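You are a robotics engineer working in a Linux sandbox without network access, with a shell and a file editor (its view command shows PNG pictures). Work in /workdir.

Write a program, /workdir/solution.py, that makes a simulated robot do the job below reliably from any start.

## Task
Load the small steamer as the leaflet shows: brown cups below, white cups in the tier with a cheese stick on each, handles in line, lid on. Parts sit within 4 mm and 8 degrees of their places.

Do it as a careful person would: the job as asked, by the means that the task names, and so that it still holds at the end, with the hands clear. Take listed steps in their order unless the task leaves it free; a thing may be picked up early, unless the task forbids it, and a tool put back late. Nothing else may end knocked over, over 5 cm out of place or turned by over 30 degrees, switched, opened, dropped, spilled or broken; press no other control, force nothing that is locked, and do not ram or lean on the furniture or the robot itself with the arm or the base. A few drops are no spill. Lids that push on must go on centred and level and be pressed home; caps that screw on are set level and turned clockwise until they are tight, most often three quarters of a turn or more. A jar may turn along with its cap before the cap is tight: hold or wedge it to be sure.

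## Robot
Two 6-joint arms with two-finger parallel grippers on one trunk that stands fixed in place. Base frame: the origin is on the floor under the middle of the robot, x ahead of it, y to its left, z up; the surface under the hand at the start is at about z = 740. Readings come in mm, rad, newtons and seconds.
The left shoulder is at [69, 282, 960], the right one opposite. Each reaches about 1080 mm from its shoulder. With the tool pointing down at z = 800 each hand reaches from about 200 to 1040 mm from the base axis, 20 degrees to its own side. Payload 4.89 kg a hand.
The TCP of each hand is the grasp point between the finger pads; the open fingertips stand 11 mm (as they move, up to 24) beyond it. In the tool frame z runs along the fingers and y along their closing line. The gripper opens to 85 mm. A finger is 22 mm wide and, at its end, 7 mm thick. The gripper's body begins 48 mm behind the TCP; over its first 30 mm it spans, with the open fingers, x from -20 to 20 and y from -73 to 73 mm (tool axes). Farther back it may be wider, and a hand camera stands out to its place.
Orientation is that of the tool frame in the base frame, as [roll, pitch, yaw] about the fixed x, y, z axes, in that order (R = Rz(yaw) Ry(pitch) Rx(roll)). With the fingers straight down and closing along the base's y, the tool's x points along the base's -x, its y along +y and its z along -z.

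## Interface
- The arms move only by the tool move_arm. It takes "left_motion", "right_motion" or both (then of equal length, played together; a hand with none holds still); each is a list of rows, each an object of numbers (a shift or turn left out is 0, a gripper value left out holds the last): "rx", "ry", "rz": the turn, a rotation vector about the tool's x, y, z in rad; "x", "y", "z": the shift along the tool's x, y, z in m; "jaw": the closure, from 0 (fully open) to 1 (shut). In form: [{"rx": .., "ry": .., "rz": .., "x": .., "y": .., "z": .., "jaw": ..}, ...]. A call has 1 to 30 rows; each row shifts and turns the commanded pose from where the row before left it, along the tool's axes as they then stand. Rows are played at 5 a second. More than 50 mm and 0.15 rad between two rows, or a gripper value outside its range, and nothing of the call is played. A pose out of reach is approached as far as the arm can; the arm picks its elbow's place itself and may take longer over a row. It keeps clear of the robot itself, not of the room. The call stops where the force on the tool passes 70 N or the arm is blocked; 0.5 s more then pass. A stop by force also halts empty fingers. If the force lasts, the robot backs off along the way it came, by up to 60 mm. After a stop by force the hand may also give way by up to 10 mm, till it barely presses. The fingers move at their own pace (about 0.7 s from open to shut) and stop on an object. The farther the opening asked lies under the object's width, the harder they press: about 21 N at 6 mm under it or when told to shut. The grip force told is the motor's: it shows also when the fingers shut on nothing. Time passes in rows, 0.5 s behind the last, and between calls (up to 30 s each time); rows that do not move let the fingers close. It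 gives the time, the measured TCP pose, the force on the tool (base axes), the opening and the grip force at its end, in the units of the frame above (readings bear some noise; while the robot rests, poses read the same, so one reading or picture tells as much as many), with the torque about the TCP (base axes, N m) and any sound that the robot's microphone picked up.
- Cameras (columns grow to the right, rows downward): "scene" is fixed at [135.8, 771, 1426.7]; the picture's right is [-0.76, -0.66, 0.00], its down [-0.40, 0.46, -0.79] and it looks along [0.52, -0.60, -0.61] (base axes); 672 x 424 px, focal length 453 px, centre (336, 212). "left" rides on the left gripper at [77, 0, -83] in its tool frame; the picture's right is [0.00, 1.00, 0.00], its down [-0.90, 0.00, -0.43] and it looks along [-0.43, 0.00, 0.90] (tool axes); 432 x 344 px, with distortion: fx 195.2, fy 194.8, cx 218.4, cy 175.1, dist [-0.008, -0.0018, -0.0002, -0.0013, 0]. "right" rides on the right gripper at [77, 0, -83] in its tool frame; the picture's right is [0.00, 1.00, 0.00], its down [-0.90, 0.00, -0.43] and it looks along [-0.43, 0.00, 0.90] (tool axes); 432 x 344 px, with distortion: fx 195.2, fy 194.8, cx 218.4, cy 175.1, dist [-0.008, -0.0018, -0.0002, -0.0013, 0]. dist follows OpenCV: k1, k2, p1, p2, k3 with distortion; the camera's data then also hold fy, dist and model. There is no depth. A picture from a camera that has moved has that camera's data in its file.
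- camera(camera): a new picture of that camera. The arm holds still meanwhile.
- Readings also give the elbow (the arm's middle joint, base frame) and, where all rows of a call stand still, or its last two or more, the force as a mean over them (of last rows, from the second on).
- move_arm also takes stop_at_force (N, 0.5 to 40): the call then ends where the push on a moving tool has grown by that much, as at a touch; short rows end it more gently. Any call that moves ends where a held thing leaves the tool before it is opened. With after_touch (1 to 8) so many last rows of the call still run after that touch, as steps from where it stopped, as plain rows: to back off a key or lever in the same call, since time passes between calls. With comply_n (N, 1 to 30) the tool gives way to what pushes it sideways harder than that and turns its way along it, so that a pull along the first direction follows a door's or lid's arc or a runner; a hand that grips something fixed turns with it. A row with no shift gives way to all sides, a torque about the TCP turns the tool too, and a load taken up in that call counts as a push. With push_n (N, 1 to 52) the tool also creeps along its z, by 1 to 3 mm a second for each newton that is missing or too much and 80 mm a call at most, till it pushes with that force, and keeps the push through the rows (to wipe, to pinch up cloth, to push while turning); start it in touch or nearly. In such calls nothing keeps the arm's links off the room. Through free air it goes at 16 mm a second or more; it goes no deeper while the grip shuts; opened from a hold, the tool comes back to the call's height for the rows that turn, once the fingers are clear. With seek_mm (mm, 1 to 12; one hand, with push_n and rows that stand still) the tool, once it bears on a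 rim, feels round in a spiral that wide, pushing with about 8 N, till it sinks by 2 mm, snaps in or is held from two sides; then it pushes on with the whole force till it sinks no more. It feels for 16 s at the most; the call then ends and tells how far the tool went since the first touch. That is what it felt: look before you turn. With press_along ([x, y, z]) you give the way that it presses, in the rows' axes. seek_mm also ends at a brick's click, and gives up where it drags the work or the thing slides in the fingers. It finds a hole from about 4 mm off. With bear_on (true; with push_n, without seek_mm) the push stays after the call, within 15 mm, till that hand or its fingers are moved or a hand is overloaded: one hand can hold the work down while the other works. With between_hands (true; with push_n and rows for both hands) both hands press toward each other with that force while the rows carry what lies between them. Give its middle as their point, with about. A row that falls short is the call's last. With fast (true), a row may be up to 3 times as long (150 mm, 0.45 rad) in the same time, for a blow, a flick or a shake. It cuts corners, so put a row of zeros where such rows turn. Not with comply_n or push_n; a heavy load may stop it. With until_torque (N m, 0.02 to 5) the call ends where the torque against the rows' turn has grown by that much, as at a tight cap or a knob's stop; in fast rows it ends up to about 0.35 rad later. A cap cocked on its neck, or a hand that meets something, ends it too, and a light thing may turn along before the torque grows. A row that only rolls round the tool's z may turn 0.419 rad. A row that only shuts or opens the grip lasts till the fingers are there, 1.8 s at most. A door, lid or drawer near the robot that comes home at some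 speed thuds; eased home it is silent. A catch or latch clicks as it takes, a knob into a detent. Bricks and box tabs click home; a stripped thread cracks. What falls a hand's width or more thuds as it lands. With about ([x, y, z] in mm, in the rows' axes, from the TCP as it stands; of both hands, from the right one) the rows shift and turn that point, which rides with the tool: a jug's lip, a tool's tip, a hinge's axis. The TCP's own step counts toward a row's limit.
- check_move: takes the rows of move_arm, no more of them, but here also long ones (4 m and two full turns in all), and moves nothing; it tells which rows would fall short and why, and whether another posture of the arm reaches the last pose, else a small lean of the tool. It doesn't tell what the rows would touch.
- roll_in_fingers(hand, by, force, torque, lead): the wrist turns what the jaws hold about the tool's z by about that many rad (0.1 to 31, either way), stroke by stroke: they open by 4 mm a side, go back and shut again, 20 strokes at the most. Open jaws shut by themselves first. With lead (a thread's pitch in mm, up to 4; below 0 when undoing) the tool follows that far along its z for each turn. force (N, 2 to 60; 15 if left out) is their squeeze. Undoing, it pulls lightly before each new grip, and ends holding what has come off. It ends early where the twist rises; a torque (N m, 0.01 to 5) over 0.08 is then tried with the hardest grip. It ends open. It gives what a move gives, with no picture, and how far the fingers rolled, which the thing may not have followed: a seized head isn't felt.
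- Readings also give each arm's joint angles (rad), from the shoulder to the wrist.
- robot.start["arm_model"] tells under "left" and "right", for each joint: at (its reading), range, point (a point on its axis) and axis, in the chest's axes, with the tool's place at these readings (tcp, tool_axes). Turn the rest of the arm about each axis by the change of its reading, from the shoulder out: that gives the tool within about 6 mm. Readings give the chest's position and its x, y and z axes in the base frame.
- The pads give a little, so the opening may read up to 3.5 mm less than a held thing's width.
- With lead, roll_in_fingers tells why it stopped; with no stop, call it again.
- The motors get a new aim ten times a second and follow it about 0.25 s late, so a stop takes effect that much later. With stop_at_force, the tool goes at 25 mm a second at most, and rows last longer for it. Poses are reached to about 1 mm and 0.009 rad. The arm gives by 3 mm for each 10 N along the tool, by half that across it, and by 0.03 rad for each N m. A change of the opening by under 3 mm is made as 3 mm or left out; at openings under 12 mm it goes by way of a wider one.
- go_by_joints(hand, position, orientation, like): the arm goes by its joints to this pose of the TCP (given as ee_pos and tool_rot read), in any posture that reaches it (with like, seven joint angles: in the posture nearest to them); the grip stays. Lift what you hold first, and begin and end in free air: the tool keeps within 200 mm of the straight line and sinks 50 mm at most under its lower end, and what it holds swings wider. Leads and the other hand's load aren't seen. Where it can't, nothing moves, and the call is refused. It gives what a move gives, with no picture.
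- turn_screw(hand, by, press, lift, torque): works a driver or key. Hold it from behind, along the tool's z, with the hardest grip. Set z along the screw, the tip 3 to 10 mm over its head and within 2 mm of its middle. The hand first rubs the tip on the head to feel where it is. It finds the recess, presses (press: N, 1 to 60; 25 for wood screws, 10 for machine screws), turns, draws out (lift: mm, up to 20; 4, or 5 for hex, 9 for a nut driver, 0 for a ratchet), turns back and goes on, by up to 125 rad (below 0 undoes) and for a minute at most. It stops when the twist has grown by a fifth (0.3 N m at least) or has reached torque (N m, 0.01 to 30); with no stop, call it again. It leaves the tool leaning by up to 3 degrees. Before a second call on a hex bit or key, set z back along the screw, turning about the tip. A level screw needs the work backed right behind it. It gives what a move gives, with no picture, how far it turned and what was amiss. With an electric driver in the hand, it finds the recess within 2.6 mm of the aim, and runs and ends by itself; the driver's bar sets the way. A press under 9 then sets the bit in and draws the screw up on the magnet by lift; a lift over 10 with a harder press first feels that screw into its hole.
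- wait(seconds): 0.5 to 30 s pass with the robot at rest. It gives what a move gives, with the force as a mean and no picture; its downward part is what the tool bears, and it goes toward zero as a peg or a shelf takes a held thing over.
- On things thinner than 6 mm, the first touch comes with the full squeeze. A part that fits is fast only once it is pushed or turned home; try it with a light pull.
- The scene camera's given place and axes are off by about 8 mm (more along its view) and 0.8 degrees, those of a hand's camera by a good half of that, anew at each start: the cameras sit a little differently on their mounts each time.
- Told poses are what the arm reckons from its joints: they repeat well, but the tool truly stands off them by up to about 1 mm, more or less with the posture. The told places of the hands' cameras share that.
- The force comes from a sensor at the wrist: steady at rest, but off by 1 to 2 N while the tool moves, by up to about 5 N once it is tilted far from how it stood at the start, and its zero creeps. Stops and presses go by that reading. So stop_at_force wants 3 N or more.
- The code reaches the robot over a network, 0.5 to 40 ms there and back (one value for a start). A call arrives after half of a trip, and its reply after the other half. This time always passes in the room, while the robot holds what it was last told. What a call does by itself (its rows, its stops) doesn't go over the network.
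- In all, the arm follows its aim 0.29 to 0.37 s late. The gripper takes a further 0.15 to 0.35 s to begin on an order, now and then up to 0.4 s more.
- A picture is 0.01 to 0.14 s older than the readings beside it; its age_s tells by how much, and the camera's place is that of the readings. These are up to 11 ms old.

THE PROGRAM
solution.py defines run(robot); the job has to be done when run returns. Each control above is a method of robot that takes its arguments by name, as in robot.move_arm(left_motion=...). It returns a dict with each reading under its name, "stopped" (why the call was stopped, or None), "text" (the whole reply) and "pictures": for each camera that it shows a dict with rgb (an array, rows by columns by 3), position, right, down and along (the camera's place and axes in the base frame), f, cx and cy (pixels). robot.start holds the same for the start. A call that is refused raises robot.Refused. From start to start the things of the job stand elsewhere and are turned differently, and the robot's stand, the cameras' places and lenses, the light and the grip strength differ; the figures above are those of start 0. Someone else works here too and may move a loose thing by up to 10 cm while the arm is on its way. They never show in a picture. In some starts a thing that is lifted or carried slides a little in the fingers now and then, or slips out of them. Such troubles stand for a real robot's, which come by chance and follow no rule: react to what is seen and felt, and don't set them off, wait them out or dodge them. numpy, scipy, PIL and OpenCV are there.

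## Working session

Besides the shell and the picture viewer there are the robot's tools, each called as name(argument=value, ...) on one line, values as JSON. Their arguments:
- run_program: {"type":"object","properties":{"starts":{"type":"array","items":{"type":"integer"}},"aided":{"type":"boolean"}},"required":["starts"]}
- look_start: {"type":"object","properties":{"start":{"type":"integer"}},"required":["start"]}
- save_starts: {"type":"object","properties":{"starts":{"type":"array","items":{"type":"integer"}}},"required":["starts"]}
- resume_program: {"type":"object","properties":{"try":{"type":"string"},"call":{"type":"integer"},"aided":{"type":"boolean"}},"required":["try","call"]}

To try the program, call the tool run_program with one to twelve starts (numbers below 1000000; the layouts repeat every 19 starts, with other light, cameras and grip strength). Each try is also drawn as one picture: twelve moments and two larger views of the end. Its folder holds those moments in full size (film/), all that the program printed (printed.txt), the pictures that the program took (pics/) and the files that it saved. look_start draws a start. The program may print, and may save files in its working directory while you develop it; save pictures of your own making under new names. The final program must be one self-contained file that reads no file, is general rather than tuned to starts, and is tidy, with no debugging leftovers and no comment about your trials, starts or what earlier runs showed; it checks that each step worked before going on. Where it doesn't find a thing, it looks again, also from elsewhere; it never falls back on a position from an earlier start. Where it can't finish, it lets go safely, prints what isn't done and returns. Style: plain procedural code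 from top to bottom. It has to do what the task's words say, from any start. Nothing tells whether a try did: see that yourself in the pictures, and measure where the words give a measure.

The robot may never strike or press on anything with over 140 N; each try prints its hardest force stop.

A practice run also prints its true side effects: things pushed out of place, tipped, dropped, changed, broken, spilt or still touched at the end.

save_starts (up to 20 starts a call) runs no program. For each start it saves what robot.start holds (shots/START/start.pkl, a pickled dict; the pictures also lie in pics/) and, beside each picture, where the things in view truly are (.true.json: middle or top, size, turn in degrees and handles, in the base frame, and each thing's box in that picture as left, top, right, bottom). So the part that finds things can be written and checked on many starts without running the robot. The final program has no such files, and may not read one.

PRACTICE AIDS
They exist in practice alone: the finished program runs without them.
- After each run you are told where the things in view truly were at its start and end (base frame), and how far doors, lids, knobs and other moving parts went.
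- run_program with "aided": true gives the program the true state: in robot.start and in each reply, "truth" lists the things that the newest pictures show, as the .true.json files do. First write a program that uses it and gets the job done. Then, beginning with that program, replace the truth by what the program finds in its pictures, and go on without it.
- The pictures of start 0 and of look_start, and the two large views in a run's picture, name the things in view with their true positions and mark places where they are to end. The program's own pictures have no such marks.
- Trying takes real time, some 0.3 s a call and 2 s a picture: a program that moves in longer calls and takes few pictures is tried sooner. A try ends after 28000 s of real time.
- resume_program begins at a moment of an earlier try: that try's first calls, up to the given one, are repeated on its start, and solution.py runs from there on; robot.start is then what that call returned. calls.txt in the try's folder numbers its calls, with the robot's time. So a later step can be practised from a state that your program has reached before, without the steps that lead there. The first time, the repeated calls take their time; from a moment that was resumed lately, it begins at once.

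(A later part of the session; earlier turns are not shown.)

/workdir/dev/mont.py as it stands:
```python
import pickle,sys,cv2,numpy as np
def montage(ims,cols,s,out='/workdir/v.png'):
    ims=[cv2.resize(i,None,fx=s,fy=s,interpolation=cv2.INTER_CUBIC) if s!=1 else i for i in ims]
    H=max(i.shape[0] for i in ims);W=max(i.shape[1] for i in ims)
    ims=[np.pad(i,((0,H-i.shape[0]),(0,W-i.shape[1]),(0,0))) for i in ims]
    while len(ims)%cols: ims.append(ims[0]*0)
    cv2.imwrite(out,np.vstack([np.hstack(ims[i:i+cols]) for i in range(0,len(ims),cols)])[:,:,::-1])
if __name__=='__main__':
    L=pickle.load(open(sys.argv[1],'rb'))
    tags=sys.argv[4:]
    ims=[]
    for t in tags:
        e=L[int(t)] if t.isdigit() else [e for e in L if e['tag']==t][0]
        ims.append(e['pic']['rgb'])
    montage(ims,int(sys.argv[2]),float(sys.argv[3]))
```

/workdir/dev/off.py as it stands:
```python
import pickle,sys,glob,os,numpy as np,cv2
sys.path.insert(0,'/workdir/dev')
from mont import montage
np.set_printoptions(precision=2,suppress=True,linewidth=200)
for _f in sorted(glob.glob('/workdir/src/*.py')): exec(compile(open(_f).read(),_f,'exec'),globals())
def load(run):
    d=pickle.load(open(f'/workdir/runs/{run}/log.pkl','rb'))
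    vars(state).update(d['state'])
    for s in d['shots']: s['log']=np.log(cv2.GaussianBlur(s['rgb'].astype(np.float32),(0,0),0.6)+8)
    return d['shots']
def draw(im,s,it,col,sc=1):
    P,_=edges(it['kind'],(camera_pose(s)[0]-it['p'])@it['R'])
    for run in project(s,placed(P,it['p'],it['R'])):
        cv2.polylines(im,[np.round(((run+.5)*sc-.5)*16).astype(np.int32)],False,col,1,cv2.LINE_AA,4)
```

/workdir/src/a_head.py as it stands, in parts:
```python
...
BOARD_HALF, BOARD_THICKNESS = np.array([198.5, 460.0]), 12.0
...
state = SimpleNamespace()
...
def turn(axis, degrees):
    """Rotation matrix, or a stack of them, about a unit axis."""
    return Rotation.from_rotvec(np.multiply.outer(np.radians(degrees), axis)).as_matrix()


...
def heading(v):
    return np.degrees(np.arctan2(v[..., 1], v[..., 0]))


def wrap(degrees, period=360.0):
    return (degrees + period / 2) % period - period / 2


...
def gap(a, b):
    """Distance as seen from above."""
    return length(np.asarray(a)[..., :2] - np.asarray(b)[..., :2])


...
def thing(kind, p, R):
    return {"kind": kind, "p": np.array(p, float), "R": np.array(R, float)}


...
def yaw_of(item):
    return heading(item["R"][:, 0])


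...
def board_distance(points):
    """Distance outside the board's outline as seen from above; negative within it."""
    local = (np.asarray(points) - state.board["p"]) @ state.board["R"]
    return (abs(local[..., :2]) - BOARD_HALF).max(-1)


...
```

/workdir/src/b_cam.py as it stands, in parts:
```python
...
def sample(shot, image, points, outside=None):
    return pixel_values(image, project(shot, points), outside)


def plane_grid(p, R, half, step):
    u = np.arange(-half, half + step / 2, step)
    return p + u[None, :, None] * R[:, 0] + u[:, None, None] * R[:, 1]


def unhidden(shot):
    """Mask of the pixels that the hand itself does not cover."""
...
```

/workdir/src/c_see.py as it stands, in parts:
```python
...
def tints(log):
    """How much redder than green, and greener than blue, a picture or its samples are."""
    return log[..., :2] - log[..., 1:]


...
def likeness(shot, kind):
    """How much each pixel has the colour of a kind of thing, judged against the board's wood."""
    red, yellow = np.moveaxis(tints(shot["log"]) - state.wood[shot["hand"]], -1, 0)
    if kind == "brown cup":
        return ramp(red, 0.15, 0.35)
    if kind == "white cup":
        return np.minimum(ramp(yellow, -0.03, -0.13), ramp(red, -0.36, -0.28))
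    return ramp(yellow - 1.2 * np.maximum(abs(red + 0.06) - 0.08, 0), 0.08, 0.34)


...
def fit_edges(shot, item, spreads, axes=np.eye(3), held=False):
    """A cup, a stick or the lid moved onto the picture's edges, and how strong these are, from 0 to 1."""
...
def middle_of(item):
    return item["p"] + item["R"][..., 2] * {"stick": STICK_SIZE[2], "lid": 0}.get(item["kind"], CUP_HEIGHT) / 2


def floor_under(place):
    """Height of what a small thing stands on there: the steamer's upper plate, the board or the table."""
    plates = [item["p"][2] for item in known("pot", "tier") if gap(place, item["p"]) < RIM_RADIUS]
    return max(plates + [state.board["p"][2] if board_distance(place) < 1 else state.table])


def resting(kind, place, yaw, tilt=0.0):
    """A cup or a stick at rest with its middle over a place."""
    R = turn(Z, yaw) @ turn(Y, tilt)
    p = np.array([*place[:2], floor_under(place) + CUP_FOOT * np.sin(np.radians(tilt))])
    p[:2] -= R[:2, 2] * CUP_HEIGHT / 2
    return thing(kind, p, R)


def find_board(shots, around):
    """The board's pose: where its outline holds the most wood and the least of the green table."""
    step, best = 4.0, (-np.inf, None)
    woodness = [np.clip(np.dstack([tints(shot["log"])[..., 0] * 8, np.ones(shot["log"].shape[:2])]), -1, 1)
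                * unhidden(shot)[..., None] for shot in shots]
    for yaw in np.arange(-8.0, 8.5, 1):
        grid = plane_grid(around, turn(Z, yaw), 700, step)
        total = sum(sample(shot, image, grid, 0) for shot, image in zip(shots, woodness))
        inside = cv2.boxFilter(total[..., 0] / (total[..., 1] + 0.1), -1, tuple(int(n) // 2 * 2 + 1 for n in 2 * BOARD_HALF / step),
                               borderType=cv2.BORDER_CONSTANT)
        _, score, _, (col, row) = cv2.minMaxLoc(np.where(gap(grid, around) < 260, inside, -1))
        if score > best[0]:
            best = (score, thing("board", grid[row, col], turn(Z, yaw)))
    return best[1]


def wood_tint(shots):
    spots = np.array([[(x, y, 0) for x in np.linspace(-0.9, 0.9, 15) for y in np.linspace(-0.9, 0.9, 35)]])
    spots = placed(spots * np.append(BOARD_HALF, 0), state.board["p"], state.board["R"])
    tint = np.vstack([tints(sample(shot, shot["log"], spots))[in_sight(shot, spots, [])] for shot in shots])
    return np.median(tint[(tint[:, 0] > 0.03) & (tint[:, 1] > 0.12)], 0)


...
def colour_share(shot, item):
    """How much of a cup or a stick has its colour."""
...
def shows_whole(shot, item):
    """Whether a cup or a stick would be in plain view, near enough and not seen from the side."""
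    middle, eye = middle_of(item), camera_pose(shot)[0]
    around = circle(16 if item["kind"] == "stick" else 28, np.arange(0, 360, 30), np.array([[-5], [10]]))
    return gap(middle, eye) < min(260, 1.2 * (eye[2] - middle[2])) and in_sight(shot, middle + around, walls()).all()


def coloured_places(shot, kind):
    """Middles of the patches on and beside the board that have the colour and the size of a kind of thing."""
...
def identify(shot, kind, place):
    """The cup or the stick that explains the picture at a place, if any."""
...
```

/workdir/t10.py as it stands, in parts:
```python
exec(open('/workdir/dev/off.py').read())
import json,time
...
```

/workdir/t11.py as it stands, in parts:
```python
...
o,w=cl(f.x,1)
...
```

View /workdir/v.png

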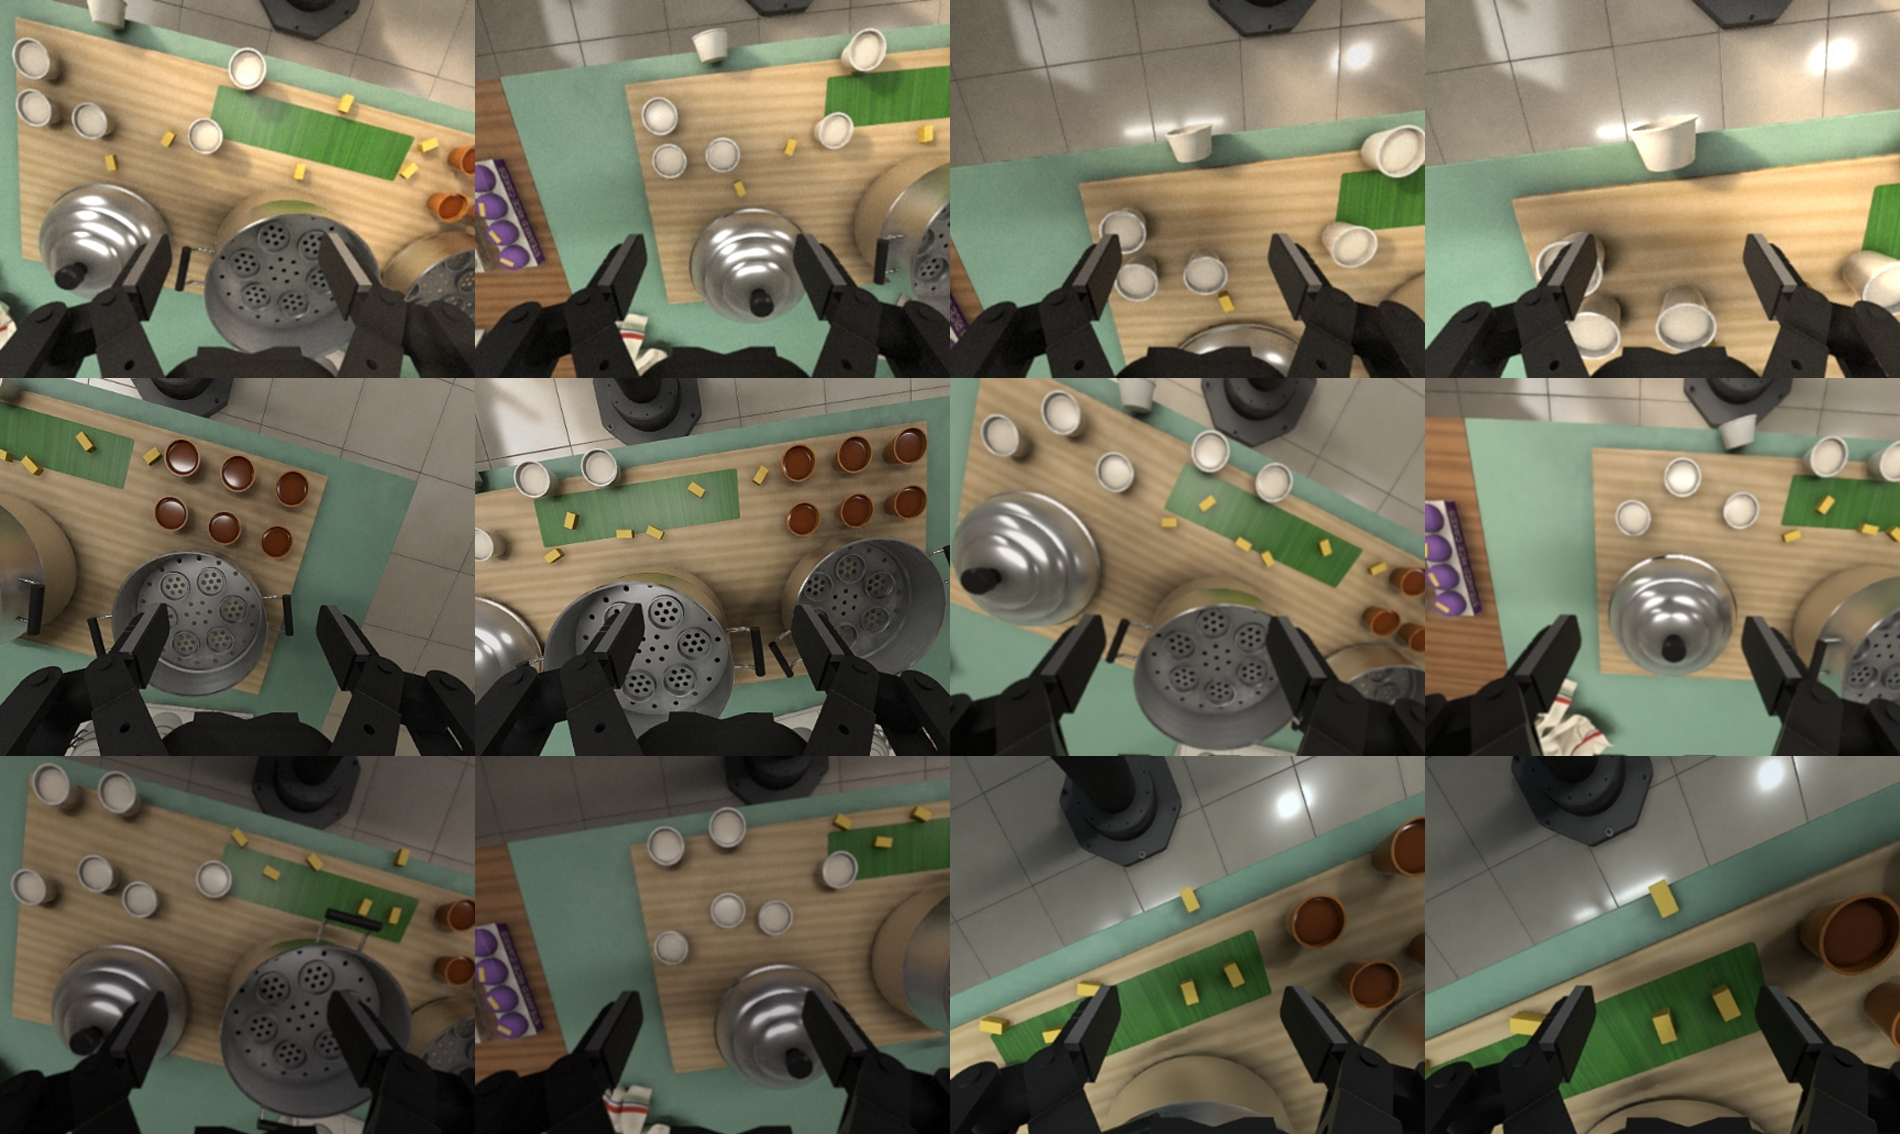

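```bash
cd /workdir && python - <<'E'
s=open('src/c_see.py').read()
old=s[s.index("def find_board"):s.index("def wood_tint")]
new='''def find_board(shots, around):
    """The board's pose: where its outline holds the most wood and the least of the green table."""
    step, half = 2.0, 680
    grid = plane_grid(around, np.eye(3), half, step)
    seen = [sample(shot, unhidden(shot), grid, 0) for shot in shots]
    wood = sum(np.clip(8 * tints(sample(shot, shot["log"], grid))[..., 0], -1, 1) * mask
               for shot, mask in zip(shots, seen)) / (sum(seen) + 0.1)
    size = tuple(int(cells) // 2 * 2 + 1 for cells in 2 * BOARD_HALF / step)
    best = (-np.inf, None)
    for yaw in np.arange(-10.0, 10.2, 0.5):
        turned = cv2.warpAffine(wood, cv2.getRotationMatrix2D((half / step, half / step), yaw, 1), wood.shape)
        _, score, _, (col, row) = cv2.minMaxLoc(cv2.boxFilter(turned, -1, size, borderType=cv2.BORDER_CONSTANT))
        if score > best[0]:
            best = (score, thing("board", around + turn(Z, yaw) @ (grid[row, col] - around), turn(Z, yaw)))
    return best[1]


'''
s=s.replace(old,new).replace("board_distance(place) < 1 else","board_distance(place) < 4 else")
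open('src/c_see.py','w').write(s)
E
cat > t9.py <<'E'
exec(open('/workdir/dev/off.py').read())
import time
ims=[]
for run in ('008_start6','008_start8','008_start5','008_start10','008_start3'):
  S=load(run)
  V=S[14:18]
  t=time.time();state.board=find_board(S[:2]+V,state.board['p']);print(run,state.board['p'],yaw_of(state.board),round(time.time()-t,1))
  T=[t for s in S for t in s['truth'] if 'batter' in t['name'] or 'stick' in t['name']]
  for s in S[14:-1]:
    im=cv2.resize(s['rgb'],None,fx=1.1,fy=1.1);o=[];t=time.time()
    for k in ('brown cup','white cup','stick'):
      for pl in coloured_places(s,k):
        it=identify(s,k,pl)
        if it is None and k=='white cup' and shows_whole(s,resting(k,pl,0)):
            f=[fit_edges(s,resting(k,pl,y,81),[5,5,0,0,0,15]) for y in range(0,360,45)]
            it,sc=max(f,key=lambda a:a[1]*colour_share(s,a[0]))
            if sc*colour_share(s,it)>.25: o.append('LY(%.0f,%.0f y%.0f %.2f %.2f)'%(*middle_of(it)[:2],heading(it['R'][:,2]),sc,colour_share(s,it)));draw(im,s,it,(0,0,255),1.1)
            continue
        if it is None:
            if shows_whole(s,resting(k,pl,0)): o.append('MISS %s %s'%(k,pl.round()))
            continue
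        if not shows_whole(s,it): continue
        sc=fit_edges(s,it,[.01,.01,0,0,0,0])[1]
        tr=min(T,key=lambda t:gap(t['centre'],middle_of(it)))
        o.append(k[0]+'%.2f'%sc+(str((middle_of(it)-tr['centre'])[:2].round(1)).replace(' ',',').replace(',,',',')+(str(round(wrap(yaw_of(it)-tr['yaw'],180))) if k=='stick' else '') if gap(middle_of(it),tr['centre'])<20 else ''))
        draw(im,s,it,(255,0,255),1.1)
    print(' ',s['id'],round(time.time()-t,1),' '.join(o))
    ims.append(im)
montage(ims[:16],4,1)
E
python t9.py
```

```text
008_start6 [810.94 -18.52 752.  ] 0.0 0.4
  14 4.9 b0.92 b0.86[-0.2,1.9] b0.86[-0.1,1.6] b0.87[-0.7,0.6] b0.90[0.1,1.8] b0.88[-0.1,2.2] LY(563,210 y136 0.43 1.00) LY(562,285 y-144 0.29 1.00) LY(564,166 y138 0.51 1.00) LY(849,432 y112 0.68 0.50) w0.88[-0.,,2.2] s0.55[-1.4,1.1]2 s0.55[-0.5,0.7]-4
  15 4.8 b0.86[1.9,1.9] b0.85[1.8,1.6] b0.82[0.8,2.1] w0.61[0.4,4.3] LY(605,-149 y-80 0.40 1.00) LY(565,104 y-140 0.44 1.00) LY(562,2 y137 0.37 1.00) w0.64[2.6,4.2] s0.47[1.1,1.8]8 s0.50[3.,1.3]-5 s0.54[0.9,0.7]1 s0.49
  16 4.5 w0.60[-0.4,4.4] w0.64[-1.,,3.8] LY(617,-137 y-134 0.44 0.99) LY(571,-172 y179 0.30 0.99) LY(569,-90 y-175 0.31 1.00) LY(542,-28 y-131 0.44 0.99) s0.53[-0.,,1.3]0 s0.49[1.,0.]1 s0.55 s0.56
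  17 4.6 w0.61[2.4,2.9] w0.56 LY(581,-345 y-175 0.65 1.00) LY(732,-343 y19 0.33 1.00) w0.55[-0.4,0.7] LY(604,-138 y41 0.49 1.00) LY(569,-269 y-173 0.30 1.00) LY(570,-222 y-149 0.31 0.98) LY(568,-240 y-176 0.40 1.00) s0.56 s0.49[-0.1,0.6]2
  18 3.6 w0.51[-1.3,0.2] LY(581,-345 y-176 0.58 1.00) LY(615,-140 y86 0.50 0.95) LY(592,-245 y0 0.45 0.61) LY(593,-398 y1 0.56 0.50)
  19 2.2 LY(581,-345 y-175 0.49 1.00)
008_start8 [710.08  78.39 752.  ] 0.0 0.4
  14 3.4 b0.91 b0.87[-0.2,1.1] b0.88[-0.3,0.3] b0.91[-1.8,1.,] b0.89[0.5,1.5] b0.87[-1.4,2.5] LY(460,351 y-90 0.40 1.00) LY(459,341 y-136 0.40 1.00) w0.87[-1.4,2.5] s0.57[-3.,,1.1]-2
  15 4.6 b0.84[,3.,-0.6] b0.86[,1.7,-0.3] b0.83[1.5,0.2] b0.82[,4.3,-1.7] LY(504,37 y68 0.50 1.00) w0.70[1.,2.3] LY(463,90 y131 0.58 1.00) LY(464,207 y-112 0.44 1.00) LY(460,143 y-132 0.43 1.00) s0.66 s0.64[-3.5,0.,]-2 s0.52[1.4,0.1]1 s0.55[-0.1,0.5]-1 s0.59 s0.61[-2.3,-0.6]-1
  16 3.7 w0.55[5.7,2.6] w0.60[2.5,3.7] LY(468,-95 y132 0.52 1.00) LY(504,-49 y11 0.37 1.00) LY(509,50 y-47 0.44 1.00) w0.61[,1.1,-0.4] LY(465,-25 y-178 0.48 1.00) LY(458,-62 y137 0.58 1.00) s0.54 s0.44[-5.2,-0.5]-5 s0.52[-3.5,1.5]6 s0.43[-0.5,0.8]1 s0.40 s0.35[-3.9,8.9]-63
  17 6.6 LY(608,-307 y-94 0.35 1.00) LY(552,-252 y-34 0.37 1.00) LY(486,-176 y-159 0.64 1.00) w0.56[,0.7,-0.5] LY(510,-37 y139 0.40 1.00) LY(465,-247 y136 0.37 1.00) LY(463,-123 y-133 0.35 1.00) LY(500,-219 y-176 0.39 0.78) LY(502,-321 y-179 0.32 0.80) LY(496,-170 y166 0.43 0.96) s0.42[-5.,,0.2]-1 s0.57
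008_start5 [709.43 -21.56 752.  ] 0.5 0.4
  14 4.6 b0.90 b0.84[-1.3,0.6] b0.85[-2.2,-0.1] b0.84[-0.1,0.7] b0.87[-0.4,1.,] b0.78[-0.4,1.1] LY(475,151 y-51 0.39 0.90) LY(471,191 y144 0.59 0.95) LY(467,277 y-112 0.47 0.99) LY(462,226 y157 0.45 1.00) LY(748,431 y113 0.68 0.53) w0.78[-0.4,1.2] s0.71[-1.,-0.2]1
  15 3.8 b0.82[0.1,0.9] b0.84[-0.1,-0.5] b0.83[,1.2,-0.2] b0.85[-0.5,0.5] LY(469,-20 y135 0.39 0.98) LY(471,133 y-119 0.44 0.98) LY(460,15 y130 0.56 1.00) LY(462,52 y-151 0.39 1.00) s0.50[-0.1,0.2]-6 s0.52[-0.1,0.,]2 s0.53 s0.60[-0.5,-1.1]1 s0.46[-1.2,-0.7]1
  16 4.2 w0.61 LY(520,-346 y-142 0.45 1.00) w0.60[5.3,3.3] w0.58[3.4,2.4] LY(470,-166 y119 0.43 0.98) LY(479,-25 y-138 0.41 0.83) LY(462,-137 y112 0.46 1.00) s0.60 s0.43[-0.5,0.6]8 MISS stick [485.  81. 760.] s0.41[-2.9,1.2]-6 s0.55 s0.48[-0.7,0.4]4
  17 4.3 LY(671,-431 y-46 0.45 1.00) LY(529,-423 y30 0.47 1.00) LY(630,-343 y107 0.30 1.00) LY(511,-336 y-45 0.41 1.00) w0.65[,2.5,-1.5] w0.51[,0.6,-1.4] w0.61[-1.5,-2.3] LY(459,-209 y51 0.43 1.00) LY(472,-295 y-177 0.44 0.97) LY(474,-264 y162 0.29 0.87) s0.60
  18 3.4 b0.79[,0.2,-1.,] b0.80[,0.6,-0.6] LY(461,63 y177 0.32 1.00) LY(461,114 y-178 0.27 1.00) s0.42[,0.4,-0.6]8 s0.34[-0.1,-2.3]1 s0.54[,0.4,-0.5]3
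  19 1.9 b0.78[-0.2,-0.6] LY(458,72 y-171 0.37 1.00) s0.45[,0.7,-1.1]4 MISS stick [570. 103. 760.] s0.55[,0.7,-0.1]-1
008_start10 [861.03  77.93 752.  ] 0.0 0.4
  14 3.2 b0.89 b0.84[-1.3,0.7] b0.84[-0.4,0.6] b0.85[-1.3,-0.6] b0.88[-1.,,0.4] b0.81[-3.,-1.2] LY(614,228 y167 0.27 1.00) LY(899,531 y113 0.62 0.49) w0.81[-1.1,1.,] s0.72[-3.2,-1.3]-1 s0.57[-2.8,-1.3]-3
  15 4.1 b0.86[0.3,0.4] b0.85[0.6,0.4] b0.84[-0.9,0.7] LY(620,395 y46 0.43 0.99) LY(616,174 y-178 0.25 1.00) LY(621,104 y178 0.37 1.00) LY(617,68 y177 0.26 1.00) s0.52[-2.3,-1.,]-1 s0.51[-1.2,-1.,]-2 s0.64 s0.55[-0.5,0.2]-1 s0.46[-0.2,-0.4]1
  16 3.3 w0.65[-0.3,1.6] w0.68 w0.72[0.4,3.3] w0.72[1.6,2.1] LY(617,150 y-179 0.38 1.00) LY(616,95 y-179 0.25 1.00) s0.51[-1.,,2.9]-1 s0.66[0.9,1.6]2 s0.57 s0.52[0.4,2.1]-7 s0.51 s0.51[-0.1,1.,]-3
  17 4.4 w0.72[1.5,1.9] w0.64 w0.71[,2.6,-0.1] w0.59 w0.74[,2.4,-0.7] w0.68[,2.3,-0.6] LY(621,-338 y-175 0.26 1.00) LY(621,-41 y177 0.26 1.00) LY(611,-175 y93 0.27 1.00) s0.56 s0.65
008_start3 [710.54 -20.1  752.  ] 0.0 0.4
  14 3.9 b0.90 b0.87[-0.1,1.4] b0.86[-0.,,1.3] b0.86[-0.3,-0.1] b0.88[0.2,0.8] LY(472,188 y149 0.47 0.98) LY(474,284 y-126 0.46 0.96) LY(491,214 y157 0.46 0.73) w0.87[0.2,1.3] LY(750,432 y112 0.68 0.50) LY(487,115 y-31 0.52 0.57) s0.65[-1.,-1.1]-2
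  15 5.0 b0.88[1.1,1.2] b0.86[0.5,1.3] b0.82[-1.1,0.6] w0.71[1.9,3.,] LY(478,120 y-130 0.58 0.86) LY(465,26 y164 0.41 1.00) LY(499,-28 y176 0.33 0.81) LY(489,61 y-122 0.58 0.78) s0.62[-0.7,-0.6]-2 s0.50[-0.3,0.6]2 s0.58 s0.50[0.3,0.9]-2 s0.52[-0.,-0.]2
  16 4.2 b0.87[,2.4,-3.1] w0.63 w0.69[3.6,0.1] w0.61[-0.5,5.,] w0.66[1.5,3.7] LY(460,-41 y-129 0.52 1.00) LY(467,-116 y146 0.44 0.98) LY(491,69 y43 0.53 0.47) s0.53[,1.4,-1.1]6 s0.60[-0.9,-2.4]2 s0.56[-1.5,-2.5]0 s0.51 s0.45[-0.3,-0.3]0 s0.53
  17 5.0 w0.67[1.8,1.1] w0.54 LY(645,-347 y50 0.40 0.93) w0.64[2.8,1.,] LY(470,-214 y-145 0.53 0.99) w0.56[,1.6,-1.3] LY(459,-281 y-23 0.44 0.97) LY(473,-219 y-150 0.46 0.97) s0.58
```

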